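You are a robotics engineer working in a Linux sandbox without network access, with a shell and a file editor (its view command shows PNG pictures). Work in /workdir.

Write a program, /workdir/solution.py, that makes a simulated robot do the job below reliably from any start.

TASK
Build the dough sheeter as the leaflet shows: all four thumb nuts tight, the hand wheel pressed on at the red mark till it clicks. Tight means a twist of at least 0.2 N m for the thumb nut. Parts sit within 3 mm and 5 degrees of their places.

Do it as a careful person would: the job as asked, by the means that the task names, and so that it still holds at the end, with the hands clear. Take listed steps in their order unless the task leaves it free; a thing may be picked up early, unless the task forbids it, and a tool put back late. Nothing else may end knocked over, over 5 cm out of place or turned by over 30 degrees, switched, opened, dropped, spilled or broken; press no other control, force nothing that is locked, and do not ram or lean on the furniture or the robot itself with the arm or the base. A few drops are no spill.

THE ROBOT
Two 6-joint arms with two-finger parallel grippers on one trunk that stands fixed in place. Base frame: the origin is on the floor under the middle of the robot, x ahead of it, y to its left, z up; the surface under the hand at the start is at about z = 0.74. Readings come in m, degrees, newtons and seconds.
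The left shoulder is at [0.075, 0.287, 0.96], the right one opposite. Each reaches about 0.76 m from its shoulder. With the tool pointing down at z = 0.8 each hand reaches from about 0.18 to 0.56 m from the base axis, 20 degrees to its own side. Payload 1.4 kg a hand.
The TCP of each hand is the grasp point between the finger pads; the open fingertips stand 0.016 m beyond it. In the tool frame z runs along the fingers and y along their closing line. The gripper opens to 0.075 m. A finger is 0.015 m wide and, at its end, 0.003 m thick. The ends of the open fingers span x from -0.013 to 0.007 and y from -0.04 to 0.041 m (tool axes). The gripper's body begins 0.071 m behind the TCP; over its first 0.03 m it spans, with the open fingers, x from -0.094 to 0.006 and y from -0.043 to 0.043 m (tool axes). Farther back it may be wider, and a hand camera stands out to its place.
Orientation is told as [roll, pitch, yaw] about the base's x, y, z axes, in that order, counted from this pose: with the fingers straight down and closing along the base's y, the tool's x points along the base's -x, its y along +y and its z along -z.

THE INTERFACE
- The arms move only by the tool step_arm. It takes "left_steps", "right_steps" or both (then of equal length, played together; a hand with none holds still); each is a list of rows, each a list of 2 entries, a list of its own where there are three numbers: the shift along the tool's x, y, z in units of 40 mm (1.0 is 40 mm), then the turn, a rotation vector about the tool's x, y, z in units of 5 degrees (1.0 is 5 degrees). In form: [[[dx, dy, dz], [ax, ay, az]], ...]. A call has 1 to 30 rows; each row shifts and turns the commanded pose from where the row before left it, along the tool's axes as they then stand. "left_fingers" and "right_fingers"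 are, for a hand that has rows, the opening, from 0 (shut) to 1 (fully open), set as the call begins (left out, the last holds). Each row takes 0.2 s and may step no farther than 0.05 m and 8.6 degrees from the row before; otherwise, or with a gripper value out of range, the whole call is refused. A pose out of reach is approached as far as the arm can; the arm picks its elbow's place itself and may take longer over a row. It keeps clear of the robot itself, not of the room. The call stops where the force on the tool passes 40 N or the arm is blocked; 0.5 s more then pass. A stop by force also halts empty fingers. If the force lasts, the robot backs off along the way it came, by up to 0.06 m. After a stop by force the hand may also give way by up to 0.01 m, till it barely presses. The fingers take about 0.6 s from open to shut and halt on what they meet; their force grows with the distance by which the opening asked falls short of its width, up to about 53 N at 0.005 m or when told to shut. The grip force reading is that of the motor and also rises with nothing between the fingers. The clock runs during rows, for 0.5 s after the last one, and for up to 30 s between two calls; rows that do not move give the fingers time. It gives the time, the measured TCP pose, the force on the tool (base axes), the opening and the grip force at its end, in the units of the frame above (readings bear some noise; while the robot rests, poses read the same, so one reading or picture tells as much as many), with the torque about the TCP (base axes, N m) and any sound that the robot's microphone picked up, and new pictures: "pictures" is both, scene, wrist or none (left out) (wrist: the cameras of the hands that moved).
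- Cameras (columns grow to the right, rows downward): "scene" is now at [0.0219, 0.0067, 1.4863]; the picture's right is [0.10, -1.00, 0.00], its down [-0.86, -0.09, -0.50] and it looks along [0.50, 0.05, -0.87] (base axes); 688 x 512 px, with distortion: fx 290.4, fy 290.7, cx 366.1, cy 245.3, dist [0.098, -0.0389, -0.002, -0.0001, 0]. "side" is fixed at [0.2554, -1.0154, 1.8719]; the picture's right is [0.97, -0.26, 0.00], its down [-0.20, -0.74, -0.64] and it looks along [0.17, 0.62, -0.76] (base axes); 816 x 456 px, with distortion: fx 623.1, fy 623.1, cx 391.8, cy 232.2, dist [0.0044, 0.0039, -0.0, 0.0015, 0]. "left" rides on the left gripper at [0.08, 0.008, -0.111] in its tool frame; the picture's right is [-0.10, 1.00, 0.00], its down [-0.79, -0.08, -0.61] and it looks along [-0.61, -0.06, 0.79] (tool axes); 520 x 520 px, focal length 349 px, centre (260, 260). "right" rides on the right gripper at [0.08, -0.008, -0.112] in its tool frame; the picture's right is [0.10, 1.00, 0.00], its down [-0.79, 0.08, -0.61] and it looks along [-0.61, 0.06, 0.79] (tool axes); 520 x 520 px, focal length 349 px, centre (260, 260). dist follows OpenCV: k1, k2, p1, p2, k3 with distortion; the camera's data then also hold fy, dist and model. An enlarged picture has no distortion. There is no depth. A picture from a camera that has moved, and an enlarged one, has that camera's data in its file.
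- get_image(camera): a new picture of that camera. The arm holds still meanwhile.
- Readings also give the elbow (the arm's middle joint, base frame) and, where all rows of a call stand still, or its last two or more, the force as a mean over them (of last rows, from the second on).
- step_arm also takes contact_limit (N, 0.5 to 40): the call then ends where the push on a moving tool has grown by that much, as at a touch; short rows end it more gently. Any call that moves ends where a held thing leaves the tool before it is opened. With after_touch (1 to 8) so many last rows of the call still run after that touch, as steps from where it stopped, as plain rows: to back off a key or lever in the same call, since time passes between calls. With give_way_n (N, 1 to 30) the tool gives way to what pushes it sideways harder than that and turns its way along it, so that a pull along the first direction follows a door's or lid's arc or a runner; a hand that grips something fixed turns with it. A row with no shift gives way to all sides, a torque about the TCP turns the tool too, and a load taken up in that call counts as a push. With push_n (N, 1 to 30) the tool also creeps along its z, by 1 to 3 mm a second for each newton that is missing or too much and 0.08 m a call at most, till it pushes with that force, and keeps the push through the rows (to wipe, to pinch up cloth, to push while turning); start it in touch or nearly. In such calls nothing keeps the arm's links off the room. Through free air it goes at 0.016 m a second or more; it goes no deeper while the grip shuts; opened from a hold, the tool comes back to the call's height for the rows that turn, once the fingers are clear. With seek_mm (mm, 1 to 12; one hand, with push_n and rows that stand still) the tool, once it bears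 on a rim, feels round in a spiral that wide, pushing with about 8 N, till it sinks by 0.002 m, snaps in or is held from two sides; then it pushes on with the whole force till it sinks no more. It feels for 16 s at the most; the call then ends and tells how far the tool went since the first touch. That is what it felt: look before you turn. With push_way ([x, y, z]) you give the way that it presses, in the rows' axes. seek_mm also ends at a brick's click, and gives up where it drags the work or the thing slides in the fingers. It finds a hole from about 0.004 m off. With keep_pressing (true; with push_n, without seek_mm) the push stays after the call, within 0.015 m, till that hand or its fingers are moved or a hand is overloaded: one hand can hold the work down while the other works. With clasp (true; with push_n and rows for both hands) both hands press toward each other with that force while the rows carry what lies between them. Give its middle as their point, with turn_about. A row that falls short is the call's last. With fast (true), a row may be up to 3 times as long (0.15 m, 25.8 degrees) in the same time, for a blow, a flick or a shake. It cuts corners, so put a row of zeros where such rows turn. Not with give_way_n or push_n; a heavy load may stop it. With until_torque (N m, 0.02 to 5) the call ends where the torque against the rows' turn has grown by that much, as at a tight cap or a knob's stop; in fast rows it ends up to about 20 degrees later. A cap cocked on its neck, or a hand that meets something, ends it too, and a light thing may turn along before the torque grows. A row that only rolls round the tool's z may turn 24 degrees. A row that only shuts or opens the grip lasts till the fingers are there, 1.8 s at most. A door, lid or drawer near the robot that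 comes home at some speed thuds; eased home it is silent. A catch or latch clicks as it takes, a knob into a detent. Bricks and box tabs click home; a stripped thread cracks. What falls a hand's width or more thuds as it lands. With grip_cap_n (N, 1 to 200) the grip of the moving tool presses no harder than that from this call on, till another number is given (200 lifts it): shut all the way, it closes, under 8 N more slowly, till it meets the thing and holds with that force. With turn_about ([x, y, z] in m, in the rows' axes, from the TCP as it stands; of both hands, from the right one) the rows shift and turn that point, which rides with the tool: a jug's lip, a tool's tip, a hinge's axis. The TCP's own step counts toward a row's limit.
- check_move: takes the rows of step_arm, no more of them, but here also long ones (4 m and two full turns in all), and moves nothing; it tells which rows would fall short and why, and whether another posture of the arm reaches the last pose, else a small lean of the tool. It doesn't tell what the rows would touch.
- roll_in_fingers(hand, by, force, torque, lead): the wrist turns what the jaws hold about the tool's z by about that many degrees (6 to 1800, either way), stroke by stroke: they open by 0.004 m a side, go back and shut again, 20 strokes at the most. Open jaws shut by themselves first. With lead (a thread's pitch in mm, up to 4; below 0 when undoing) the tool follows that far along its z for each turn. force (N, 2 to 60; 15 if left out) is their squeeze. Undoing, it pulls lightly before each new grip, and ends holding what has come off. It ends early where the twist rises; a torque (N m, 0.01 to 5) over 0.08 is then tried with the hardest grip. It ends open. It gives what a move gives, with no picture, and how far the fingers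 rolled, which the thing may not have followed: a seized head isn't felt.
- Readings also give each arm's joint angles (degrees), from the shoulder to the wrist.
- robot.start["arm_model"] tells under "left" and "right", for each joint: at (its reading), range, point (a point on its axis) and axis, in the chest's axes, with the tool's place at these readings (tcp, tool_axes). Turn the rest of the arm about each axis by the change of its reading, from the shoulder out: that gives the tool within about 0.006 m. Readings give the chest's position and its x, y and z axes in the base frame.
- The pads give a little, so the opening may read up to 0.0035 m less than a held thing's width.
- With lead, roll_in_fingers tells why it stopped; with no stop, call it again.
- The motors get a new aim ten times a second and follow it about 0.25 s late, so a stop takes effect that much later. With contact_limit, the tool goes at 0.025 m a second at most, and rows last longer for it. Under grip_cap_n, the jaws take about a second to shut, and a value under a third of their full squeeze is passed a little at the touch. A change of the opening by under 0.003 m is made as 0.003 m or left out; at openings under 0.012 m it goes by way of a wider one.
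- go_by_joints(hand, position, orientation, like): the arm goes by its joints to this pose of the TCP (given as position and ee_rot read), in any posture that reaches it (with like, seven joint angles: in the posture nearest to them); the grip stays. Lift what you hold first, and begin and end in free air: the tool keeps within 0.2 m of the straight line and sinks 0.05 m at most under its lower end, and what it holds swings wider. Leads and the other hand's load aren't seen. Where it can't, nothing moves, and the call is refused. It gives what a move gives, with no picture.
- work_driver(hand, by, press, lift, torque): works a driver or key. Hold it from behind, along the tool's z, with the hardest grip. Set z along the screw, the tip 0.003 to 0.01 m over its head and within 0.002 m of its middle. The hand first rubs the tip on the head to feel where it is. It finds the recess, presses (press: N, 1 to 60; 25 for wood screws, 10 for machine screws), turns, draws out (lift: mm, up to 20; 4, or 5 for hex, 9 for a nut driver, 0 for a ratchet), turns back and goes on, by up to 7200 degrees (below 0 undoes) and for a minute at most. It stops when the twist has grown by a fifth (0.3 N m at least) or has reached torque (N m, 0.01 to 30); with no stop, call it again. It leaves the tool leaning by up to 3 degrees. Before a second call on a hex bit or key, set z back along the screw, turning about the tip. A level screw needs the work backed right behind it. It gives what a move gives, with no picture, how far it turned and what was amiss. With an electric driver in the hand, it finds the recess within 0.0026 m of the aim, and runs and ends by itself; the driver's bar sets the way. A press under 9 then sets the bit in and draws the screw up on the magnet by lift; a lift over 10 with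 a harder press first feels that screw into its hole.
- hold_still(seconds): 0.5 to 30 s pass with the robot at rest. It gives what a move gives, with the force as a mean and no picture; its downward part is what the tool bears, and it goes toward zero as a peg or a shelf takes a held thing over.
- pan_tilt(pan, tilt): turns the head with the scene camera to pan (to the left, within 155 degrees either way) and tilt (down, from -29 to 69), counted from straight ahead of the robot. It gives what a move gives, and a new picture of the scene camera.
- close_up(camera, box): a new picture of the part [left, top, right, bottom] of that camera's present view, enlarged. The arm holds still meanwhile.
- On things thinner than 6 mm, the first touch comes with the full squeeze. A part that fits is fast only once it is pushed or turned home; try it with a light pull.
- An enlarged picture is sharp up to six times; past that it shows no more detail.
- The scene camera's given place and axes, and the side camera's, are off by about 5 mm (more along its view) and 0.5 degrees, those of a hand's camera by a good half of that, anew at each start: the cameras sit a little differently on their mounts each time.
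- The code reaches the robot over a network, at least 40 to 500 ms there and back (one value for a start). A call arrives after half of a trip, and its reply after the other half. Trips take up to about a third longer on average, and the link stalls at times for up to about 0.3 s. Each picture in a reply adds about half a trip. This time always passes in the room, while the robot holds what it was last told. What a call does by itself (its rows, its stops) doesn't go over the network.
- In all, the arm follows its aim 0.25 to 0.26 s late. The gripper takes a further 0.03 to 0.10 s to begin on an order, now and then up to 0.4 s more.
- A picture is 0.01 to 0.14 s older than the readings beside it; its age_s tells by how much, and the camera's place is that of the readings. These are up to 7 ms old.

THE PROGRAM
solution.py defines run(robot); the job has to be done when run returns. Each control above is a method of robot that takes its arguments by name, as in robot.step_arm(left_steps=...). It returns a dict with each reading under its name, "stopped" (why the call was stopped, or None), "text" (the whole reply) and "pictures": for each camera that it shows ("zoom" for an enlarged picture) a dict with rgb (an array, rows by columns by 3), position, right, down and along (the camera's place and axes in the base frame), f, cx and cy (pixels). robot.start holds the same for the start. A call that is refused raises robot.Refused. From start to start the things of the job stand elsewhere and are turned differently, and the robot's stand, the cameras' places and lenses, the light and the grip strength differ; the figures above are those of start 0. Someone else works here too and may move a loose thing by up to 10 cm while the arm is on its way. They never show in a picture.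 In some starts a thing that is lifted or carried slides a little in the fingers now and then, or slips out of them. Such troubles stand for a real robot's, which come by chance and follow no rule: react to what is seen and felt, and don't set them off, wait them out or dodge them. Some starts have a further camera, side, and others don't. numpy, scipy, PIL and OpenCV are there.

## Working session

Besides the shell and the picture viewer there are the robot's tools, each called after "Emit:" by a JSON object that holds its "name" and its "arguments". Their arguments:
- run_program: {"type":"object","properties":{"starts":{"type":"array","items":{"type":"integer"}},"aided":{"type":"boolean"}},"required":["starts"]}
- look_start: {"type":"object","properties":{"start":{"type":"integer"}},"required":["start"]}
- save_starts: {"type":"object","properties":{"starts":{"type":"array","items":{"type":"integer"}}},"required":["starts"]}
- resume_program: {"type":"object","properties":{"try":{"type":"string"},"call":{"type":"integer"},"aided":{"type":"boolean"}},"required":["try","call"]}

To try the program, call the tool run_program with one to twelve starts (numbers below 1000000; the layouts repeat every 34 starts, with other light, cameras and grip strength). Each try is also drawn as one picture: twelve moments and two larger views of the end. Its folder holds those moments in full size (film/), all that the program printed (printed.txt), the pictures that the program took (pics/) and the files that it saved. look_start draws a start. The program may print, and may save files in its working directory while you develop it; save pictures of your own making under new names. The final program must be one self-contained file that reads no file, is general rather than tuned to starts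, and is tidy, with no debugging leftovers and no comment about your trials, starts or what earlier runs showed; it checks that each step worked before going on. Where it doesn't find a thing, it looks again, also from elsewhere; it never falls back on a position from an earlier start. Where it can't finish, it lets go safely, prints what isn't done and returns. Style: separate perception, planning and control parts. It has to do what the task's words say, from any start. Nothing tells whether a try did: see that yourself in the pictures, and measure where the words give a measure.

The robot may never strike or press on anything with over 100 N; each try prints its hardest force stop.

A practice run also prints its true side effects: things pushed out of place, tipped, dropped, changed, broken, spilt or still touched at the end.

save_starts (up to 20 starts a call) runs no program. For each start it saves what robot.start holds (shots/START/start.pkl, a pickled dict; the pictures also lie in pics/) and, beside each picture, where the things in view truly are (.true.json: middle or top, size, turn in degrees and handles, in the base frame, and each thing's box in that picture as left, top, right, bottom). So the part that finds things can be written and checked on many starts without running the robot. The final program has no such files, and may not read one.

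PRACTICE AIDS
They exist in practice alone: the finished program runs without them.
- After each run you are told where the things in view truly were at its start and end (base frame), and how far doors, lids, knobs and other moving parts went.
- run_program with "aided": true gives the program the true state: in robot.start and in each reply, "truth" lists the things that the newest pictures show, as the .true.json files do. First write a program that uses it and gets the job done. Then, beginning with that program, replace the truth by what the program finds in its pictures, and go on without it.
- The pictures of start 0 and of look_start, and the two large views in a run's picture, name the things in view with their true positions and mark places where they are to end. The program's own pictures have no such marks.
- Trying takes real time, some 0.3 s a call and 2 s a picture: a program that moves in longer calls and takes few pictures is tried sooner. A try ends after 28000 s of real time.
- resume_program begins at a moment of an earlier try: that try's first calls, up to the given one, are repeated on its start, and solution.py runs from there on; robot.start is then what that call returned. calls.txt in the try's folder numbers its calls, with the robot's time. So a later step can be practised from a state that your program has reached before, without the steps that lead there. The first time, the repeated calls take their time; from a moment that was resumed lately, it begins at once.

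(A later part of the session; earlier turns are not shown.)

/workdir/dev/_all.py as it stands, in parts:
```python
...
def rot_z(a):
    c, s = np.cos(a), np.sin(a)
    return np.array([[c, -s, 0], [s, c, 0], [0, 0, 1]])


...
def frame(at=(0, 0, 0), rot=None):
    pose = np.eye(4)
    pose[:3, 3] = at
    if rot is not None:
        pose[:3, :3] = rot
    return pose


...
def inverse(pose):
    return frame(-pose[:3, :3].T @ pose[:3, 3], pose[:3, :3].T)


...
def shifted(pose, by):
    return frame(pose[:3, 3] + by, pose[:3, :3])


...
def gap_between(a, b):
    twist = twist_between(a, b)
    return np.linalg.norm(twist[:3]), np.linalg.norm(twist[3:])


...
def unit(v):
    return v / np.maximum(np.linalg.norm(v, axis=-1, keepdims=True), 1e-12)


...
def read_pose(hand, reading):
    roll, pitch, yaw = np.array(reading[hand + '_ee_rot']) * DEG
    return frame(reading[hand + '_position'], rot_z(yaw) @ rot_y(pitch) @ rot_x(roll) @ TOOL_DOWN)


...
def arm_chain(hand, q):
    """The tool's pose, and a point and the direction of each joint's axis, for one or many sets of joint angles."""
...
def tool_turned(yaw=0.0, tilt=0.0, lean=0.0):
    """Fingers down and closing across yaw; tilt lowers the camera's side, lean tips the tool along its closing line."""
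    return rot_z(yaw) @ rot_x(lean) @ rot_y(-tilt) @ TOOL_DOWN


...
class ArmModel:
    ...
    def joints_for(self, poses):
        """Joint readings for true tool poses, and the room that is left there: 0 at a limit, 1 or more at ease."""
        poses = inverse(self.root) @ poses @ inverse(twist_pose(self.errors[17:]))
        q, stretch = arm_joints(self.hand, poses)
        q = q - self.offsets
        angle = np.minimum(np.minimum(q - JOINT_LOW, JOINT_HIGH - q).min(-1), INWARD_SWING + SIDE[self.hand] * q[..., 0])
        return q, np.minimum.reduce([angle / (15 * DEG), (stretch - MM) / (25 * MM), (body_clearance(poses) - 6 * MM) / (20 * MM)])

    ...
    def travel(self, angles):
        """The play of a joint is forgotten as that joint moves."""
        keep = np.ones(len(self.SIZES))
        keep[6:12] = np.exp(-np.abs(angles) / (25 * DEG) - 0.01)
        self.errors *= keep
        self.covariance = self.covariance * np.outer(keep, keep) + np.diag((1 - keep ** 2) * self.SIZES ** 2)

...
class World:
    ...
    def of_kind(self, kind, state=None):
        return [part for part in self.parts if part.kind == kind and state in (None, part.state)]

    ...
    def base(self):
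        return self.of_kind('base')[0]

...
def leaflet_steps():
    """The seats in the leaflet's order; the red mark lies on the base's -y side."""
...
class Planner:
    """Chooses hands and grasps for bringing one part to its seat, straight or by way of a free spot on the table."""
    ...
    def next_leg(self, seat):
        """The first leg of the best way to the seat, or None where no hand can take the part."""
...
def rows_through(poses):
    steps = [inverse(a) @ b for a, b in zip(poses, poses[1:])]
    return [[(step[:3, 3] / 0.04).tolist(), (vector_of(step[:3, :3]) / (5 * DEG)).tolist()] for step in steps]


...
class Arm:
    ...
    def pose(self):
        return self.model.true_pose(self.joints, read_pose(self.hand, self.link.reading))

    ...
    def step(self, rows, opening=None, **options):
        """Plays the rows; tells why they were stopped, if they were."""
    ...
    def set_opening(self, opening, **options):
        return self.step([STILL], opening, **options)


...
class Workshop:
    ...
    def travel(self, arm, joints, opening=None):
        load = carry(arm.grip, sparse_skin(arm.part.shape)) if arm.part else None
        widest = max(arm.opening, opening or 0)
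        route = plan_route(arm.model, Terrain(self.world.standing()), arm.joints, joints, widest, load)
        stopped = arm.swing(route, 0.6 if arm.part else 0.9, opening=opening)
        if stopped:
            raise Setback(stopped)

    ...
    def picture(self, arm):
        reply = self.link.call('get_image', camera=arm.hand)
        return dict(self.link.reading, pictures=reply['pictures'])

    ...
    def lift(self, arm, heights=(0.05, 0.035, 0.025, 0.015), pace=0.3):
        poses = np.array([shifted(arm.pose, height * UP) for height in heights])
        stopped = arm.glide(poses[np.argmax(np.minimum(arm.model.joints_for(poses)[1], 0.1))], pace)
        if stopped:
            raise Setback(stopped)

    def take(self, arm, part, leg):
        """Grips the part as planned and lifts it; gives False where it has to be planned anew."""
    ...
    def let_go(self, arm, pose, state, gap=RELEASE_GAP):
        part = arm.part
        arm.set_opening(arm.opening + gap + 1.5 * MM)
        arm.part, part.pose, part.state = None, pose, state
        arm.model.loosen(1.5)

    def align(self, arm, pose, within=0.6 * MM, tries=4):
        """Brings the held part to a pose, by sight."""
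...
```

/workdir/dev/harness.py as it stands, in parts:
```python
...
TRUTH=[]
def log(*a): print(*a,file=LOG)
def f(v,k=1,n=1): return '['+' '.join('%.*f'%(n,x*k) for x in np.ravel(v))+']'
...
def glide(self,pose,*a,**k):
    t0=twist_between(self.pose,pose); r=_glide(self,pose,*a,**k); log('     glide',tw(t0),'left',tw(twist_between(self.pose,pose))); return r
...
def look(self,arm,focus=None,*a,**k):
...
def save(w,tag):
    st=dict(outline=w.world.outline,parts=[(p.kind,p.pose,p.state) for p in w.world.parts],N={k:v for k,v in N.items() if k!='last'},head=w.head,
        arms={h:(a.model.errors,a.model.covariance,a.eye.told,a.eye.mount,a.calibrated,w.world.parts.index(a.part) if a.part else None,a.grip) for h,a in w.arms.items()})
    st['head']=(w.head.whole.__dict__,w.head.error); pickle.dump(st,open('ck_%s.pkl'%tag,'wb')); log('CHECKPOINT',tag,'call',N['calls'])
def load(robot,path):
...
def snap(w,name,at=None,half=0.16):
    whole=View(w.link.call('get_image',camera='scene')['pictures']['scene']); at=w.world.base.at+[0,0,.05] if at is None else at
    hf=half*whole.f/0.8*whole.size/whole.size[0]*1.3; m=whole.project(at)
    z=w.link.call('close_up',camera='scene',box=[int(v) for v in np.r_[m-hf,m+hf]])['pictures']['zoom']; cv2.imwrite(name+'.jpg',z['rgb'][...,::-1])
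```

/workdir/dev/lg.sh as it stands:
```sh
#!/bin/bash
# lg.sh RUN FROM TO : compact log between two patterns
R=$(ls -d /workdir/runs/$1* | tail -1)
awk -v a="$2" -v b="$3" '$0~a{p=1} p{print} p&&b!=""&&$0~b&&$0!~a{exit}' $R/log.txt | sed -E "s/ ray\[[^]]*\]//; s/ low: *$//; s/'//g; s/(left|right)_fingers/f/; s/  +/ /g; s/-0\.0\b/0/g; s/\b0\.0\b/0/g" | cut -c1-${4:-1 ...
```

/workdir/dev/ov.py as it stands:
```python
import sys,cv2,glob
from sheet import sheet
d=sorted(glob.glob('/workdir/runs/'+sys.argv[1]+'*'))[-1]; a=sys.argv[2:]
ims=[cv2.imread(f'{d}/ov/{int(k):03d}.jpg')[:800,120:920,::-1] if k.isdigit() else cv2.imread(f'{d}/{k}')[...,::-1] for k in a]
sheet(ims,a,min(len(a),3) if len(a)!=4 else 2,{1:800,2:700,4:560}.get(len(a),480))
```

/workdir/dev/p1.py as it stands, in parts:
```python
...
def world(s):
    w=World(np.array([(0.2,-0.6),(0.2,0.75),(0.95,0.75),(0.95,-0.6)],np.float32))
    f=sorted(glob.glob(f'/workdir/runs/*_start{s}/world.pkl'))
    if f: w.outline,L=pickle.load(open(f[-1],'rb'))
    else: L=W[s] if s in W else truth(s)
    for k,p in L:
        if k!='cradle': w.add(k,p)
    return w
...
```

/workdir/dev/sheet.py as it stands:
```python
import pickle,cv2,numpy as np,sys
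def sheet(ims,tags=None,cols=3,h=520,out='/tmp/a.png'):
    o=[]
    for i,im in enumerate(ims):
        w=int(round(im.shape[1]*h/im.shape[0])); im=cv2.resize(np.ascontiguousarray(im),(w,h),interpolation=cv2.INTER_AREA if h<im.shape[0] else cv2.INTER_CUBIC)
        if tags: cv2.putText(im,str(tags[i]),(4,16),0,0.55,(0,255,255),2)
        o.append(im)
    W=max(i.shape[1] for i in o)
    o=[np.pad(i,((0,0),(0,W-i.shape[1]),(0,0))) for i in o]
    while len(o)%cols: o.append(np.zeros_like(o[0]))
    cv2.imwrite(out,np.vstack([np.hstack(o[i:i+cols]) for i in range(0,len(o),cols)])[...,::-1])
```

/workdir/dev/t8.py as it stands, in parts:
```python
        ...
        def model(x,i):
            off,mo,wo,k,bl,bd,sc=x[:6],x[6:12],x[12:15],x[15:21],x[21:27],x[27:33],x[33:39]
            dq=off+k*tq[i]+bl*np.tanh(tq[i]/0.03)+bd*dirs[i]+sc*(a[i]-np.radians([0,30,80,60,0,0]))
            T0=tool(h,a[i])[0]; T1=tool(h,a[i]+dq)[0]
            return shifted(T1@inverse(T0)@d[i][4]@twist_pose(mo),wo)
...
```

```bash
cd /workdir; dev/lg.sh 017 "TAKE" "" 200 | grep -v glide
```

```text
TAKE left nut[234 350 740] cost1.7 drop0 final1 grasp[-0 0 20][0.00 0.00 -1.00]
 #409 655s l step n14 [230.8 336.2 829.6] [1.1 -1.2 -30.6] F [-1 0 -0] T [-0.01 0.03 -0.05] w40.7 g0 {f: 0.539} 
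 look136 l ok1 tool[1.0 -0.2 0.3][-0.1 -0.2 -0.1] focus0.91[-0.1 -0.1 0][0 0 0] EST-TRUE[5.0 13.6 0]
 #411 658s l step n7 [227.3 338.2 775.4] [0.9 0.1 -30.2] F [-0 -0 0] T [0.01 0.00 0.01] w40.7 g0 
 look137 l ok1 tool[0.2 0 0.1][0 0 0] focus0.88[-0.1 0.3 0][0 0 0] EST-TRUE[4.9 13.9 0] low: bas0.47
 #413 660s l step n4 [227.7 337.2 760.3] [1.2 -0.3 -30.2] F [-0 0 0] T [0.00 0.00 0.02] w40.7 g0 
 #414 661s l step n1 [227.9 337.2 759.5] [1.2 -0.3 -30.2] F [0 0 0] T [0.02 0.00 0.00] w40.7 g0 
 #415 662s l step n1 [227.9 337.2 759.6] [1.2 -0.3 -30.5] F [1 0 -0] T [0.00 0.03 0.02] w25.2 g55 {f: 0} 
 #416 664s l step n7 [227.9 337.4 808.6] [1.2 -0.3 -30.5] F [-0 -0 -1] T [0.02 0.01 0.01] w25.2 g55 
 look138 l ok1 tool[0.4 0.2 0.1][0.1 -0.1 0.1] grip0.92[-0.1 -0.1 0][-0.2 0.6 0] EST-TRUE[5.0 13.9 -0.1]
 #418 667s l step n11 [376.5 275.3 897.1] [1.1 -0.8 -34.5] F [-1 1 -1] T [0.02 0.01 -0.01] w25.2 g55 
 look139 l ok1 tool[0.3 -0.2 -0.1][-0.1 -0.1 -0.1] grip0.88[0.3 0 -0.4][-0.3 0.2 0] EST-TRUE[6.0 14.8 -0.8]
 #420 669s l step n1 [378.5 274.7 891.7] [0.7 -1.3 -34.3] F [2 -0 0] T [0.00 0.03 0.04] w25.2 g54 
 #421 670s l step n1 [378.0 274.8 890.5] [0.7 -1.3 -34.3] F [-0 -0 0] T [0.04 0.01 -0.01] w25.2 g55 
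 look140 l ok1 tool[0 -0.4 -0.1][0 0 -0.1] grip0.85[0.1 0 -0.1][0 0 0] EST-TRUE[5.5 15.9 -0.3] tilt1
CHECKPOINT n0 call 422
 #423 671s l step n1 [378.1 275.6 887.5] [0.7 -1.3 -34.3] F [-0 0 0] T [0.03 0.02 -0.02] w25.2 g55 
 look141 l ok1 tool[0.1 -0.1 0][0 0 0] grip0.87[0.1 0 -0.1][0 0 0] EST-TRUE[5.6 15.6 -0.2] tilt1
height [0.1 0 16.8]
NUT [([0.378, 0.275, 0.876], 161.0, 1)]
 #426 673s l step n1 [378.1 275.6 886.2] [0.8 -1.4 -34.3] F [-1 -1 -1] T [0.03 0.02 0.00] w25.2 g55 
 look142 l ok1 tool[0 0 0][0 0 0] grip0.89[0.1 0 -0.1][0 0 0] EST-TRUE[5.6 15.7 -0.5] tilt1
height [0.2 0.1 15.5]
NUT [([0.378, 0.275, 0.875], 161.0, 1)]
 #429 675s l step n1 [378.1 275.7 883.8] [0.8 -1.4 -34.3] F [-0 -0 -0] T [0.01 0.00 0.00] w25.2 g54 
 look143 l ok1 tool[-0.1 -0.1 0][0 0 0] grip0.86[0.1 0 -0.1][0 0 0] EST-TRUE[5.5 15.7 0.2] tilt1
height [0.1 0.1 13.2]
NUT [([0.378, 0.275, 0.872], 161.0, 1)]
 #432 676s l step n1 [378.1 275.7 883.6] [0.8 -1.4 -34.3] F [0 -0 -1] T [-0.02 0.02 -0.03] w25.2 g55 
 look144 l ok1 tool[0 -0.1 0][0 0 0] grip0.86[0.1 0 -0.1][0 0 0] EST-TRUE[5.5 15.8 0.2] tilt1
height [0 0.2 13.2]
NUT [([0.378, 0.276, 0.872], 161.0, 1)]
CHECKPOINT n1 call 434
 #435 680s l step n7 [378.4 275.4 882.7] [0.6 -0.9 -63.8] F [1 -0 -0] T [0.01 0.01 0.02] w25.2 g55 
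NUT [([0.378, 0.277, 0.871], 132.0, 1)]
 #437 682s l step n7 [377.9 275.0 882.9] [0.4 -0.5 -93.6] F [1 -0 -1] T [0.01 0.01 -0.02] w25.2 g54 
NUT [([0.378, 0.276, 0.87], 102.0, 1)]
 #439 684s l step n7 [378.6 275.2 883.2] [-0.2 0.2 -123.7] F [1 -0 0] T [-0.02 0.00 0.01] w25.2 g55 
NUT [([0.378, 0.275, 0.87], 72.0, 1)]
 #441 686s l step n1 [378.1 274.9 883.7] [-0.1 0.1 -123.7] F [-1 0 0] T [-0.02 0.03 -0.01] w34.2 g0 {f: 0.453} 
NUT [([0.378, 0.276, 0.867], 71.0, 0)]
CHECKPOINT n2 call 442
 #443 690s l step n17 [378.3 275.7 882.0] [0.3 -1.4 -34.0] F [-1 -0 -0] T [-0.01 0.01 -0.02] w34.2 g0 
 #444 692s l step n1 [378.2 275.7 881.9] [0.4 -1.4 -34.2] F [2 -0 1] T [-0.03 0.13 0.00] w25.0 g55 {f: 0} 
 #445 696s l step n17 [378.3 274.9 882.7] [-0.2 0.2 -123.5] F [0 2 -1] T [-0.07 -0.04 0.04] w25.0 g55 
 #446 697s l step n1 [378.6 274.8 883.0] [-0.2 0.2 -123.7] F [-0 0 -0] T [0.02 0.00 -0.02] w34.0 g0 {f: 0.453} 
NUT [([0.378, 0.276, 0.867], -18.0, 0)]
 #448 701s l step n17 [376.9 275.5 882.1] [0.2 -1.2 -34.4] F [1 -0 0] T [0.03 0.02 0.02] w34.0 g0 
 #449 702s l step n1 [377.7 276.1 882.1] [0.5 -1.3 -34.2] F [-1 1 -0] T [0.12 0.01 -0.02] w25.0 g55 {f: 0} 
 #450 707s l step n17 [378.5 275.1 882.9] [-0.2 0.2 -123.2] F [0 0 0] T [-0.20 -0.14 0.02] w25.0 g55 
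 #451 708s l step n1 [377.6 275.1 882.7] [-0.5 0 -123.9] F [-0 -0 0] T [0.02 -0.03 0.01] w34.0 g0 {f: 0.453} 
NUT [([0.378, 0.276, 0.866], -108.0, 0)]
 #453 713s l step n17 [377.2 274.1 882.3] [0.1 -1.8 -34.1] F [-1 1 0] T [0.04 0.01 0.00] w34.0 g0 
 #454 714s l step n1 [378.7 275.4 882.0] [0.3 -1.5 -34.3] F [-2 0 -0] T [0.15 -0.20 0.02] w25.0 g55 {f: 0} 
 #455 718s l step n17 [377.8 273.8 882.8] [-0.2 0.1 -123.3] F [0 2 1] T [-0.34 -0.30 0.00] w25.0 g55 
 #456 719s l step n1 [377.4 273.4 882.5] [-0.1 -0.3 -123.3] F [0 0 -0] T [0.03 -0.01 0.01] w34.0 g0 {f: 0.453} 
NUT [([0.378, 0.276, 0.866], 163.0, 0)]
 #458 724s l step n17 [377.7 274.0 882.3] [0.5 -1.7 -34.2] F [-1 0 -0] T [-0.02 0.00 -0.01] w34.0 g0 
 #459 725s l step n1 [378.5 274.8 882.3] [0.9 -1.8 -34.0] F [0 1 1] T [0.01 0.02 -0.03] w25.2 g55 {f: 0} 
 #460 729s l step n17 [377.6 274.6 882.9] [0.3 -0.5 -123.5] F [-1 1 -1] T [0.11 -0.05 0.03] w25.0 g55 
 #461 730s l step n1 [376.5 274.3 882.9] [0 -0.5 -123.6] F [-0 0 -1] T [0.01 0.00 0.00] w34.0 g0 {f: 0.453} 
NUT [([0.378, 0.276, 0.866], 73.0, 0)]
CHECKPOINT n3 call 462
```

```bash
cd /workdir; cat > solution.py <<'E'
import sys
sys.path.insert(0,'/workdir/dev')
from harness import *
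def nut(w,arm):
    w.picture(arm); log('NUT',[(t['centre'],t['yaw'],t['tilt']) for t in TRUTH if t['name']=='thumb nut' and t['centre'][2]>0.8])
def stroke(arm,p,centre,a0,a1,dz,opening,pace=0.9,**k):
    P=np.array([frame(centre+dz*UP,rot_z(a))@frame(-centre)@p for a in np.linspace(a0,a1,13)])
    q=arm.model.joints_for(P)[0]; n=max(1,int(np.ceil(abs(a1-a0)/(8*DEG*pace))))
    q=np.column_stack([np.interp(np.linspace(0,12,n+1),np.arange(13),c) for c in q.T])[1:]
    return arm.step([STILL]+rows_through([read_pose(arm.hand,arm.link.reading),*arm_chain(arm.hand,q).tool]),opening,**k)
def run(robot):
    w=load(robot,'/workdir/runs/017_start11/ck_n3.pkl'); arm=w.arms['left']
    st=leaflet_steps()[16]; c=(w.world.base.pose@st.poses[0])[:3,3]
    p=frame(np.r_[c[:2],arm.pose[2,3]],tool_turned(-124*DEG))
    dz=-5*MM; a=0
    for k in range(24):
        stroke(arm,p,c,0,150*DEG,dz,0.034); s=stroke(arm,p,c,150*DEG,0,dz,0,until_torque=0.3); dz-=0.5*MM
        if k%3==0 or s: nut(w,arm)
        if s: break
    save(w,'t')
    for k in range(10):
        arm.step([[[0,0,0],[0,0,0.6]],STILL,STILL])
        if k%3==0: nut(w,arm)
    arm.set_opening(0.034); nut(w,arm)
E
```

```text
(no output)
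```

Emit:
{"name": "resume_program", "arguments": {"try": "017_start11", "call": 462, "aided": true}}

```text
start 11: the program ran to its end; ended at 886 s after 47 calls; force stops 0; side effects: none; picture: runs/018_start11/film.png
truly, at the start (base frame, m): sheeter base middle [0.398, 0.169, 0.804], turned -94.0 degrees; bearing block middle [0.357, -0.041, 0.758], turned -142.0 degrees; bearing block middle [0.273, -0.241, 0.758], turned -122.0 degrees; bearing block middle [0.333, -0.136, 0.758], turned -79.0 degrees; bearing block middle [0.275, -0.335, 0.758], turned 142.0 degrees; gap spacer middle [0.382, -0.228, 0.744], turned 96.0 degrees; clamp bar middle [0.528, -0.347, 0.748], turned 144.0 degrees; dough board middle [0.55, 0.235, 0.749], turned -90.0 degrees; gap spacer middle [0.434, -0.112, 0.744], turned -92.0 degrees; clamp bar middle [0.396, -0.338, 0.748], turned -21.0 degrees; dough board middle [0.55, 0.025, 0.749], turned -90.0 degrees; plain roller middle [0.383, 0.447, 0.766], turned -85.0 degrees; drive roller middle [0.404, 0.371, 0.766], turned -85.0 degrees; roller guard middle [0.451, 0.597, 0.754], turned -150.0 degrees; thumb nut middle [0.229, 0.336, 0.747], turned 165.0 degrees; thumb nut middle [0.265, 0.2, 0.747], turned -74.0 degrees
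truly, at the end (base frame, m): sheeter base middle [0.398, 0.169, 0.804], turned -94.0 degrees; bearing block middle [0.405, 0.274, 0.77], turned -95.0 degrees; bearing block middle [0.406, 0.274, 0.814], turned -94.0 degrees; bearing block middle [0.39, 0.065, 0.77], turned -94.0 degrees; bearing block middle [0.39, 0.064, 0.814], turned 86.0 degrees; gap spacer middle [0.389, 0.064, 0.792], turned 85.0 degrees; clamp bar middle [0.39, 0.064, 0.84], turned 86.0 degrees; dough board middle [0.454, 0.164, 0.801], turned 86.0 degrees; gap spacer middle [0.406, 0.273, 0.792], turned -94.0 degrees; clamp bar middle [0.405, 0.274, 0.84], turned -94.0 degrees; dough board middle [0.342, 0.173, 0.801], turned -94.0 degrees; plain roller middle [0.398, 0.168, 0.78], turned 176.0 degrees; drive roller middle [0.396, 0.153, 0.824], turned 176.0 degrees; roller guard middle [0.397, 0.168, 0.862], turned 86.0 degrees; thumb nut middle [0.378, 0.276, 0.859], turned 35.0 degrees; thumb nut middle [0.265, 0.2, 0.747], turned -74.0 degrees
```

```bash
cd /workdir; dev/lg.sh 018 "#" "" 300 | grep -v "f: 0.453"
```

```text
 #464 741s l step n22 [379.3 275.8 877.6] [0.7 1.8 -123.6] F [4 1 -3] T [0.08 0.27 0.06] w25.4 g55 {until_torque: 0.3, f: 0} 
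NUT [([0.378, 0.276, 0.865], -76.0, 0)]
 #467 752s l step n22 [380.0 277.0 877.4] [0.6 1.8 -123.3] F [2 1 -4] T [0.05 -0.20 0.00] w25.4 g55 {until_torque: 0.3, f: 0} 
 #469 763s l step n22 [379.7 276.7 876.6] [1.0 1.9 -123.8] F [1 1 -5] T [0.10 -0.02 0.02] w25.4 g55 {until_torque: 0.3, f: 0} 
 #471 774s l step n22 [379.9 276.8 876.3] [0.9 2.1 -123.5] F [1 2 0] T [-0.15 -0.08 0.05] w25.4 g55 {until_torque: 0.3, f: 0} 
NUT [([0.378, 0.276, 0.864], -165.0, 0)]
 #474 785s l step n22 [380.5 277.4 876.1] [0.5 2.0 -123.5] F [2 3 -1] T [-0.20 -0.14 0.05] w25.4 g55 {until_torque: 0.3, f: 0} 
 #476 796s l step n22 [380.3 277.5 875.1] [0.9 1.8 -124.1] F [3 0 -2] T [0.07 0.15 0.05] w25.6 g54 {until_torque: 0.3, f: 0} 
 #478 807s l step n22 [380.3 277.4 874.8] [0.7 2.2 -123.6] F [2 2 -1] T [0.11 0.11 0.03] w25.4 g56 {until_torque: 0.3, f: 0} 
NUT [([0.378, 0.276, 0.862], 105.0, 0)]
 #481 818s l step n22 [380.5 277.2 874.4] [0.7 2.0 -123.2] F [1 2 -4] T [-0.18 -0.13 0.05] w25.4 g54 {until_torque: 0.3, f: 0} 
 #483 829s l step n22 [380.4 277.2 873.9] [0.7 1.9 -123.7] F [2 2 -1] T [-0.20 -0.17 0.04] w25.6 g54 {until_torque: 0.3, f: 0} 
 #485 840s l step n22 [380.3 277.2 873.5] [0.7 1.6 -123.4] F [2 2 -1] T [-0.17 -0.17 0.06] w25.4 g55 {until_torque: 0.3, f: 0} 
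NUT [([0.378, 0.276, 0.86], 16.0, 0)]
 #488 851s l step n22 [379.8 276.9 872.4] [1.0 1.9 -124.0] F [3 2 -0] T [0.14 0.30 0.06] w25.4 g55 {until_torque: 0.3, f: 0} 
 #490 862s l step n22 [380.1 277.0 872.8] [0.9 2.0 -123.3] F [4 2 0] T [0.04 0.27 0.13] w25.4 g55 {until_torque: 0.3, f: 0} 
 #492 870s l step n22 [373.6 275.2 868.8] [0.7 -0.2 2.0] F [0 1 -0] T [-0.27 0.07 -0.06] w25.6 g55 {until_torque: 0.3, f: 0} stopped in row 6 (left hand): the torque grew by the amount asked; the commanded pose is now the measured one {stopped in row 6 (left hand): the torque grew by the amount aske
NUT [([0.378, 0.276, 0.859], 52.0, 0)]
CHECKPOINT t call 493
 #494 871s l step n3 [373.8 274.5 869.2] [0.7 -0.2 1.4] F [1 1 1] T [-0.13 0.07 0.25] w25.6 g55 
NUT [([0.378, 0.276, 0.859], 52.0, 0)]
 #496 873s l step n3 [373.7 274.4 869.1] [0.8 0 -1.3] F [-2 2 -0] T [-0.25 0.03 0.35] w25.6 g55 
 #497 874s l step n3 [373.6 274.5 869.0] [0.9 -0.2 -3.8] F [0 2 0] T [-0.33 0.06 0.35] w25.6 g55 
 #498 876s l step n3 [373.8 274.7 869.0] [1.0 0 -6.4] F [-2 2 -0] T [-0.25 0.02 0.44] w25.6 g55 
NUT [([0.378, 0.276, 0.859], 44.0, 0)]
 #500 877s l step n3 [373.8 274.9 869.1] [1.0 0.1 -8.8] F [0 1 1] T [0.08 -0.03 0.43] w25.6 g55 
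 #501 879s l step n3 [373.9 274.7 869.0] [1.2 0.2 -11.9] F [-1 4 0] T [-0.28 0.05 0.55] w25.6 g55 
 #502 880s l step n3 [373.8 275.0 869.0] [1.2 0.2 -14.3] F [1 0 -1] T [0.08 -0.10 0.60] w25.6 g55 
NUT [([0.378, 0.276, 0.859], 37.0, 0)]
 #504 882s l step n3 [373.7 274.9 869.1] [1.4 0.1 -17.2] F [3 3 1] T [-0.30 0.02 0.62] w25.7 g55 
 #505 883s l step n3 [374.2 275.0 869.1] [1.5 0 -21.2] F [-0 1 0] T [-0.16 -0.04 0.48] w25.7 g56 
 #506 884s l step n3 [374.9 275.0 869.1] [1.5 0.1 -24.5] F [-1 2 0] T [0.05 -0.17 0.40] w25.7 g55 
NUT [([0.378, 0.276, 0.859], 35.0, 0)]
NUT [([0.378, 0.276, 0.859], 35.0, 0)]
```

```bash
cd /workdir; grep -ci "heard" runs/018_start11/texts.txt; cat > solution.py <<'E'
import sys
sys.path.insert(0,'/workdir/dev')
from harness import *
def tr(w,arm):
    log('T',[(t['name'][:6],t['centre'],t['yaw'],t['tilt']) for t in TRUTH if t['name'] in('hand wheel','sheeter base','drive roller')])
def run(robot):
    w=load(robot,'/workdir/runs/018_start11/ck_t.pkl'); arm=w.arms['left']
    st=leaflet_steps()[16]
    w.let_go(arm,w.world.base.pose@st.poses[0],'mounted'); w.lift(arm); w.look(arm)
    st=leaflet_steps()[17]; part=w.world.of_kind('wheel')[0]
    for _ in range(3):
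        leg=Planner(w.world,w.models,part).next_leg(st); arm=w.use(leg.hand)
        if w.take(arm,part,leg): break
    save(w,'w0')
    goal=leg.goal; way=-unit(w.world.base.pose[:3,:3]@st.entry); log(goal,way,leg.grasp.pose)
    w.travel(arm,arm.model.joints_for(shifted(goal,-32*MM*way)@inverse(arm.grip))[0])
    w.look(arm,twice=True); tr(w,arm); snap(w,'a')
    w.align(arm,shifted(goal,-24*MM*way)); tr(w,arm)
    w.look(arm,twice=True)
    save(w,'w1')
E
```

```text
0
```

Emit:
{"name": "resume_program", "arguments": {"try": "018_start11", "call": 493, "aided": true}}

```text
start 11: the program ran to its end; ended at 918 s after 34 calls; force stops 0; side effects: sh wheel is still touched; picture: runs/019_start11/film.png
truly, at the start (base frame, m): sheeter base middle [0.398, 0.169, 0.804], turned -94.0 degrees; bearing block middle [0.357, -0.041, 0.758], turned -142.0 degrees; bearing block middle [0.273, -0.241, 0.758], turned -122.0 degrees; bearing block middle [0.333, -0.136, 0.758], turned -79.0 degrees; bearing block middle [0.275, -0.335, 0.758], turned 142.0 degrees; gap spacer middle [0.382, -0.228, 0.744], turned 96.0 degrees; clamp bar middle [0.528, -0.347, 0.748], turned 144.0 degrees; dough board middle [0.55, 0.235, 0.749], turned -90.0 degrees; gap spacer middle [0.434, -0.112, 0.744], turned -92.0 degrees; clamp bar middle [0.396, -0.338, 0.748], turned -21.0 degrees; dough board middle [0.55, 0.025, 0.749], turned -90.0 degrees; plain roller middle [0.383, 0.447, 0.766], turned -85.0 degrees; drive roller middle [0.404, 0.371, 0.766], turned -85.0 degrees; roller guard middle [0.451, 0.597, 0.754], turned -150.0 degrees; thumb nut middle [0.229, 0.336, 0.747], turned 165.0 degrees; thumb nut middle [0.265, 0.2, 0.747], turned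 -74.0 degrees
truly, at the end (base frame, m): sheeter base middle [0.398, 0.169, 0.804], turned -94.0 degrees; bearing block middle [0.405, 0.274, 0.77], turned -95.0 degrees; bearing block middle [0.406, 0.274, 0.814], turned -94.0 degrees; bearing block middle [0.39, 0.065, 0.77], turned -94.0 degrees; bearing block middle [0.39, 0.064, 0.814], turned 86.0 degrees; gap spacer middle [0.39, 0.064, 0.792], turned 85.0 degrees; clamp bar middle [0.39, 0.064, 0.84], turned 86.0 degrees; dough board middle [0.454, 0.164, 0.801], turned 86.0 degrees; gap spacer middle [0.406, 0.273, 0.792], turned -94.0 degrees; clamp bar middle [0.406, 0.274, 0.84], turned -94.0 degrees; dough board middle [0.342, 0.173, 0.801], turned -94.0 degrees; plain roller middle [0.398, 0.168, 0.78], turned 176.0 degrees; drive roller middle [0.396, 0.153, 0.824], turned 176.0 degrees; roller guard middle [0.398, 0.168, 0.862], turned 86.0 degrees; thumb nut middle [0.378, 0.276, 0.859], turned 52.0 degrees; thumb nut middle [0.265, 0.2, 0.747], turned -74.0 degrees
```

```bash
cd /workdir; dev/lg.sh 019 "#" "" 220 | grep -v glide; ls runs/019_start11/ov
```

```text
 #494 871s l step n1 [374.7 275.2 869.2] [0.7 -0.3 2.0] F [-0 0 -1] T [0.00 0.02 -0.03] w34.6 g0 {f: 0.455} 
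 #495 873s l step n7 [374.6 274.5 918.3] [0.7 -0.1 2.4] F [-0 -0 -0] T [0.03 -0.02 0.04] w34.6 g0 
 look145 l ok1 tool[0.6 0.7 0.2][0.1 -0.2 0.1]
 #497 878s l step n16 [69.6 498.3 1001.9] [-0.2 -0.9 87.4] F [-0 0 1] T [-0.01 0.01 -0.01] w34.6 g0 
TAKE right wheel[602 -174 740] cost0.5 drop0 final1 grasp[-0 0 29][-0.34 0.00 -0.94]
 #498 883s r step n24 [587.4 -186.4 836.0] [3.0 18.8 -94.0] F [-2 0 1] T [-0.01 -0.02 -0.01] w40.9 g0 {f: 0.547} 
 look146 r ok1 tool[-1.3 -0.6 -3.2][-0.1 0.4 0] focus0.85[-1.4 0.8 0.1][0 0 0.2]
 #500 886s r step n7 [589.9 -183.1 786.7] [3.0 18.8 -94.0] F [-2 -0 1] T [0.03 -0.02 -0.02] w40.9 g0 
 look147 r ok1 tool[-0.3 -0.1 -0.6][0 0.1 0] focus0.78[-0.5 0.4 0][0 0 0.1]
 #502 888s r step n5 [588.4 -182.7 768.5] [3.4 18.8 -93.9] F [-3 0 0] T [-0.02 0.00 0.03] w40.9 g0 
 #503 889s r step n1 [588.0 -182.9 768.8] [3.3 18.8 -93.9] F [1 -0 0] T [0.01 -0.02 0.02] w40.9 g0 
 #504 890s r step n1 [590.0 -183.1 771.3] [3.4 19.2 -94.0] F [-3 0 1] T [-0.01 0.04 0.02] w40.9 g0 
 #505 891s r step n1 [589.5 -183.1 771.3] [3.0 19.1 -94.1] F [-2 0 -1] T [0.05 0.00 -0.03] w27.2 g54 {f: 0} 
 #506 893s r step n7 [587.6 -183.1 819.1] [2.7 19.1 -94.2] F [3 -1 -1] T [0.02 -0.03 0.04] w27.2 g55 
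 look148 r ok0 tool[0 0 0][0 0 0] grip0.81[-0.8 0.2 -1.0][-0.4 -1.0 0.6]
CHECKPOINT w0 call 507
[[ 0. -0.9978 -0.0666 0.3957]
 [-0. 0.0666 -0.9978 0.0543]
 [ 1. 0. -0. 0.824 ]
 [ 0. 0. 0. 1. ]] [0.0666 0.9978 0. ] [[-0.9397 0. -0.342 -0.0002]
 [ 0. 1. 0. 0. ]
 [ 0.342 0. -0.9397 0.0289]
 [ 0. 0. 0. 1. ]]
 #508 901s r step n30 [469.7 -51.9 815.7] [45.7 -30.7 8.9] F [-2 -0 -1] T [-0.01 -0.04 -0.02] w27.2 g55 
 #509 905s r step n17 [387.6 -16.5 825.2] [-15.5 -68.4 100.5] F [-1 -0 -0] T [-0.01 0.03 0.03] w27.2 g55 
 look149 r ok1 tool[0.9 -0.7 -0.4][0 0.2 -0.2] grip0.64[0 0 0.7][0 1.1 -0.3] low: lea0.09
T [(sheete, [0.398, 0.169, 0.804], -94.0, 0), (drive , [0.396, 0.153, 0.824], 176.0, 90)]
 look150 r ok1 tool[0 0 0][0 0 0] grip0.84[0.1 -0.1 -0.5][0.2 -0.7 0] low: lea0.12
 #515 909s r step n1 [386.2 -6.4 826.2] [-17.5 -69.0 103.2] F [0 -0 -0] T [-0.02 0.01 0.03] w27.2 g55 
 #516 910s r step n1 [387.3 -5.2 826.7] [-15.9 -69.2 101.5] F [1 0 -1] T [-0.01 -0.03 -0.01] w27.2 g56 
 #517 911s r step n1 [385.5 -6.3 824.6] [-15.2 -69.2 100.8] F [0 -0 -1] T [-0.01 0.02 -0.02] w27.2 g55 
 #518 912s r step n1 [386.0 -6.3 825.1] [-15.2 -69.2 100.8] F [-0 -0 -2] T [-0.01 0.01 0.00] w27.2 g54 
 look151 r ok1 tool[-0.4 0.1 -0.4][0 0.1 0] grip0.81[0 0 -0.1][0 -0.1 0] low: lea0.09
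 #520 913s r step n1 [386.2 -5.8 826.3] [-16.4 -68.9 101.8] F [0 0 -1] T [-0.01 0.01 0.00] w27.2 g55 
 #521 914s r step n1 [386.7 -6.2 826.7] [-16.7 -69.1 102.2] F [-0 0 -0] T [-0.04 -0.01 -0.02] w27.2 g55 
 look152 r ok1 tool[-0.4 0.3 0][0 0 0.1] grip0.80[0 0 0][0 -0.1 0] low: lea0.11
 #523 916s r step n1 [387.2 -5.9 826.3] [-16.7 -69.1 102.2] F [-0 -0 -1] T [-0.03 -0.01 -0.01] w27.2 g55 
 #524 917s r step n1 [387.4 -6.4 826.0] [-15.5 -68.9 100.9] F [-1 -0 0] T [0.02 -0.01 0.02] w27.2 g55 
 look153 r ok1 tool[-0.2 0.1 -0.2][0 0 0] grip0.81[0 0 0][0 0 0] low: lea0.07
T [(sheete, [0.398, 0.169, 0.804], -94.0, 0), (drive , [0.396, 0.153, 0.824], 176.0, 90)]
 look154 r ok1 tool[0 0.1 -0.1][0 0 0] grip0.64[-0.2 0 1.1][-0.1 1.0 0] low: lea0.44
CHECKPOINT w1 call 527
145.jpg
146.jpg
147.jpg
148.jpg
149.jpg
150.jpg
151.jpg
152.jpg
153.jpg
154.jpg
h149.jpg
h154.jpg
```

```bash
cd /workdir; python3 dev/ov.py 019_start11 148 153 ov/h154.jpg a.jpg
```

```text
(no output)
```

View /tmp/a.png

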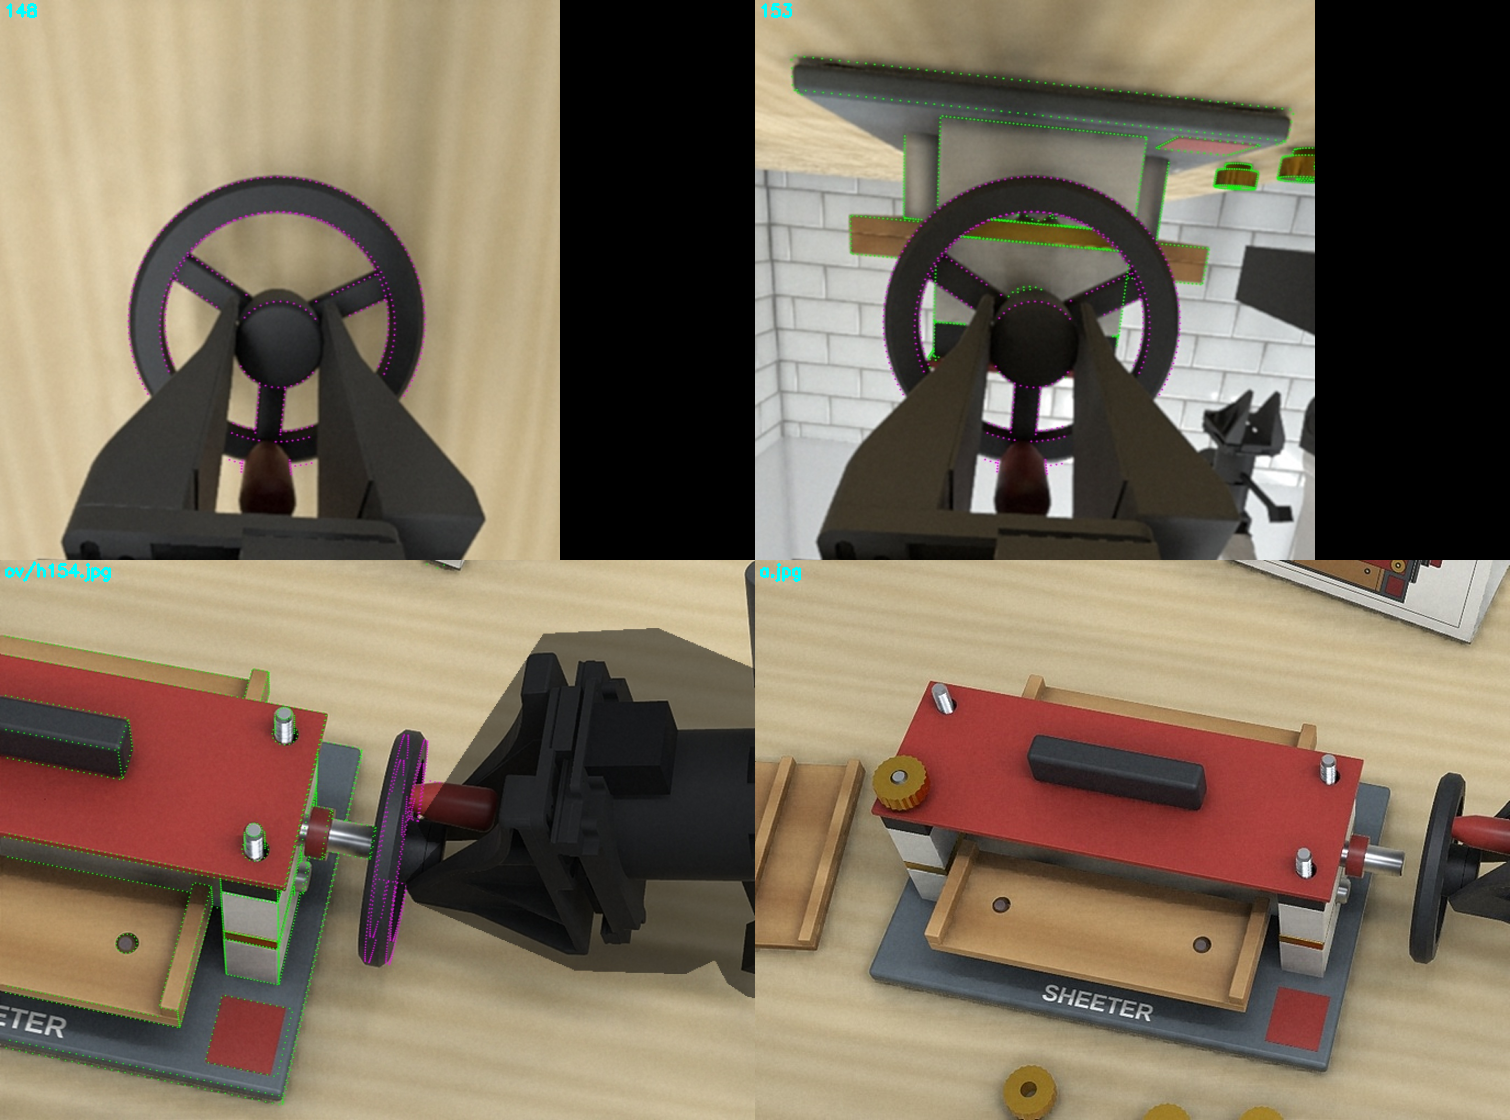

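```bash
cd /workdir; cat > solution.py <<'E'
import sys
sys.path.insert(0,'/workdir/dev')
from harness import *
def tr(w,arm):
    log('T',[(t['name'][:6],t['centre'],t['yaw'],t['tilt']) for t in TRUTH if t['name'] in('hand wheel','sheeter base','drive roller')])
def run(robot):
    w=load(robot,'/workdir/runs/019_start11/ck_w1.pkl'); arm=w.arms['right']
    st=leaflet_steps()[17]; part=arm.part
    G=w.world.base.pose@st.poses; goal=min(G,key=lambda g:gap_between(g,arm.pose@arm.grip)[1]); way=-unit(w.world.base.pose[:3,:3]@st.entry)
    for d in (-21,-18,-15,-12,-9,-6,-3,0,3,6,9,12):
        s=arm.glide(shifted(goal,d*MM*way)@inverse(arm.grip),0.1)
        t=w.link.reading['text']; log([l for l in t.split('\n') if 'heard' in l])
        w.look(arm); tr(w,arm); log('at',d,f(inverse(w.world.base.pose)[:3,:3]@((arm.pose@arm.grip)[:3,3]-goal[:3,3]),1e3))
        if 'click' in t or s: break
    snap(w,'a')
    save(w,'w2')
E
```

```text
(no output)
```

Emit:
{"name": "resume_program", "arguments": {"try": "019_start11", "call": 527, "aided": true}}

```text
start 11: the program ran to its end; ended at 941 s after 26 calls; force stops 1, the hardest at 44 N; side effects: sh wheel is still touched; picture: runs/020_start11/film.png
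truly, at the start (base frame, m): sheeter base middle [0.398, 0.169, 0.804], turned -94.0 degrees; bearing block middle [0.357, -0.041, 0.758], turned -142.0 degrees; bearing block middle [0.273, -0.241, 0.758], turned -122.0 degrees; bearing block middle [0.333, -0.136, 0.758], turned -79.0 degrees; bearing block middle [0.275, -0.335, 0.758], turned 142.0 degrees; gap spacer middle [0.382, -0.228, 0.744], turned 96.0 degrees; clamp bar middle [0.528, -0.347, 0.748], turned 144.0 degrees; dough board middle [0.55, 0.235, 0.749], turned -90.0 degrees; gap spacer middle [0.434, -0.112, 0.744], turned -92.0 degrees; clamp bar middle [0.396, -0.338, 0.748], turned -21.0 degrees; dough board middle [0.55, 0.025, 0.749], turned -90.0 degrees; plain roller middle [0.383, 0.447, 0.766], turned -85.0 degrees; drive roller middle [0.404, 0.371, 0.766], turned -85.0 degrees; roller guard middle [0.451, 0.597, 0.754], turned -150.0 degrees; thumb nut middle [0.229, 0.336, 0.747], turned 165.0 degrees; thumb nut middle [0.265, 0.2, 0.747], turned -74.0 degrees
truly, at the end (base frame, m): sheeter base middle [0.398, 0.169, 0.804], turned -94.0 degrees; bearing block middle [0.405, 0.274, 0.77], turned -94.0 degrees; bearing block middle [0.406, 0.274, 0.814], turned -94.0 degrees; bearing block middle [0.39, 0.065, 0.77], turned -94.0 degrees; bearing block middle [0.39, 0.064, 0.814], turned 86.0 degrees; gap spacer middle [0.39, 0.064, 0.792], turned 85.0 degrees; clamp bar middle [0.39, 0.064, 0.84], turned 86.0 degrees; dough board middle [0.454, 0.164, 0.801], turned 86.0 degrees; gap spacer middle [0.406, 0.274, 0.792], turned -94.0 degrees; clamp bar middle [0.406, 0.274, 0.84], turned -94.0 degrees; dough board middle [0.342, 0.173, 0.801], turned -94.0 degrees; plain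 roller middle [0.398, 0.168, 0.78], turned 176.0 degrees; drive roller middle [0.397, 0.157, 0.824], turned 176.0 degrees; roller guard middle [0.398, 0.168, 0.862], turned 86.0 degrees; thumb nut middle [0.378, 0.276, 0.859], turned 52.0 degrees; thumb nut middle [0.265, 0.2, 0.747], turned -74.0 degrees
```

```bash
cd /workdir; dev/lg.sh 020 "#" "" 220 | grep -v -E "glide|^\[\]" | sed -E 's/tool\[[^]]*\]\[[^]]*\]//; s/low:.*//'; python3 dev/ov.py 020_start11 a.jpg
```

```text
 #528 920s r step n4 [387.5 -5.6 826.5] [-16.4 -69.7 101.5] F [0 0 -1] T [0.00 -0.01 -0.01] w27.2 g55 
 look155 r ok1  grip0.81[0.1 0 -0.6][0 -0.5 0] 
T [(sheete, [0.398, 0.169, 0.804], -94.0, 0), (drive , [0.396, 0.153, 0.824], 176.0, 90)]
at -21 [0.4 -22.4 0.4]
 #530 922s r step n4 [386.5 -1.1 826.0] [-16.2 -69.9 101.5] F [1 1 -1] T [0.00 0.03 0.03] w27.2 g55 
 look156 r ok1  grip0.82[0 0 -0.3][0 -0.3 0] 
T [(sheete, [0.398, 0.169, 0.804], -94.0, 0), (drive , [0.397, 0.154, 0.824], 176.0, 90)]
at -18 [-0.3 -18.4 0.2]
 #532 924s r step n1 [387.5 2.0 826.5] [-16.6 -69.5 102.1] F [-0 -0 -2] T [0.00 -0.02 -0.02] w27.2 g56 
 look157 r ok1  grip0.80[0 0 -0.1][0 -0.1 0] 
T [(sheete, [0.398, 0.169, 0.804], -94.0, 0), (drive , [0.397, 0.154, 0.824], 176.0, 90)]
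at -15 [0.7 -15.6 0.3]
 #534 925s r step n1 [387.0 6.0 826.3] [-16.1 -69.2 101.5] F [-0 -1 -1] T [0.01 0.00 0.00] w27.2 g54 
 look158 r ok1  grip0.80[0 0 -0.1][0 -0.1 0] 
T [(sheete, [0.398, 0.169, 0.804], -94.0, 0), (drive , [0.397, 0.154, 0.824], 176.0, 90)]
at -12 [0.2 -11.9 -0.1]
 #536 927s r step n1 [386.7 8.8 826.9] [-16.0 -69.2 101.5] F [-0 0 -0] T [-0.01 0.00 0.01] w27.2 g55 
 look159 r ok1  grip0.82[0 0 0][0 0 0] 
T [(sheete, [0.398, 0.169, 0.804], -94.0, 0), (drive , [0.397, 0.154, 0.824], 176.0, 90)]
at -9 [-0.3 -9.2 0.3]
 #538 928s r step n1 [387.7 11.3 826.7] [-16.1 -69.2 101.6] F [-0 -0 -0] T [-0.02 -0.01 0.01] w27.2 g55 
 look160 r ok1  grip0.81[0 0 0][0 0 0] 
T [(sheete, [0.398, 0.169, 0.804], -94.0, 0), (drive , [0.397, 0.154, 0.824], 176.0, 90)]
at -6 [0.6 -6.7 0.2]
 #540 930s r step n1 [387.9 15.0 826.5] [-15.4 -68.9 100.8] F [0 -2 0] T [0.10 -0.05 0.01] w27.2 g55 
 look161 r ok1  grip0.75[0.1 0 0.1][0 0 0] 
T [(sheete, [0.398, 0.169, 0.804], -94.0, 0), (drive , [0.397, 0.154, 0.824], 176.0, 90)]
at -3 [0.6 -3.1 -0.4]
 #542 931s r step n1 [387.3 17.9 826.4] [-14.0 -69.1 99.2] F [-0 -4 0] T [0.17 -0.06 0.06] w27.2 g55 
 look162 r ok1  grip0.73[-0.1 0 0.2][0 -0.3 -0.1] 
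T [(sheete, [0.398, 0.169, 0.804], -94.0, 0), (drive , [0.397, 0.157, 0.824], 176.0, 90)]
at 0 [0.3 -0.2 -0.5]
 #544 933s r step n1 [387.1 19.0 826.2] [-14.4 -69.1 99.8] F [-2 -9 2] T [0.17 0.02 0.24] w27.2 g55 
 look163 r ok1  grip0.73[-0.2 0 0][0 -0.4 -0.1] 
T [(sheete, [0.398, 0.169, 0.804], -94.0, 0), (drive , [0.397, 0.157, 0.824], 176.0, 90)]
at 3 [0.2 0.7 -0.3]
 #546 935s r step n4 [386.5 21.1 825.9] [-13.5 -68.7 99.2] F [-4 -20 8] T [0.23 -0.03 0.25] w27.2 g55 
 look164 r ok1  grip0.69[-0.3 0.1 0.5][0 -0.2 0] 
T [(sheete, [0.398, 0.169, 0.804], -94.0, 0), (drive , [0.397, 0.157, 0.824], 176.0, 90)]
at 6 [-0.5 3.3 -0.5]
 #548 937s r step n4 [386.5 23.5 826.2] [-12.0 -68.1 97.9] F [-5 -31 14] T [0.30 -0.07 0.34] w27.2 g55 {heard: snap}
[heard: snap]
 look165 r ok1  grip0.64[-0.2 0.2 0][-0.1 -0.2 -0.1] 
T [(sheete, [0.398, 0.169, 0.804], -94.0, 0), (drive , [0.397, 0.157, 0.824], 176.0, 90)]
at 9 [-0.6 5.8 -0.2]
 #550 939s r step n4 [387.5 21.1 826.2] [-10.2 -67.9 95.8] F [0 -9 5] T [0.12 0.06 0.09] w27.2 g56 stopped in row 3 (right hand): the force on the tool passed its limit at 44 N (the readings are from after the stop); the
 look166 r ok1  grip0.64[-0.1 0.1 -0.1][0 -0.3 -0.1] 
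T [(sheete, [0.398, 0.169, 0.804], -94.0, 0), (drive , [0.397, 0.157, 0.824], 176.0, 90)]
at 12 [0.6 3.3 -0.1]
CHECKPOINT w2 call 553
```

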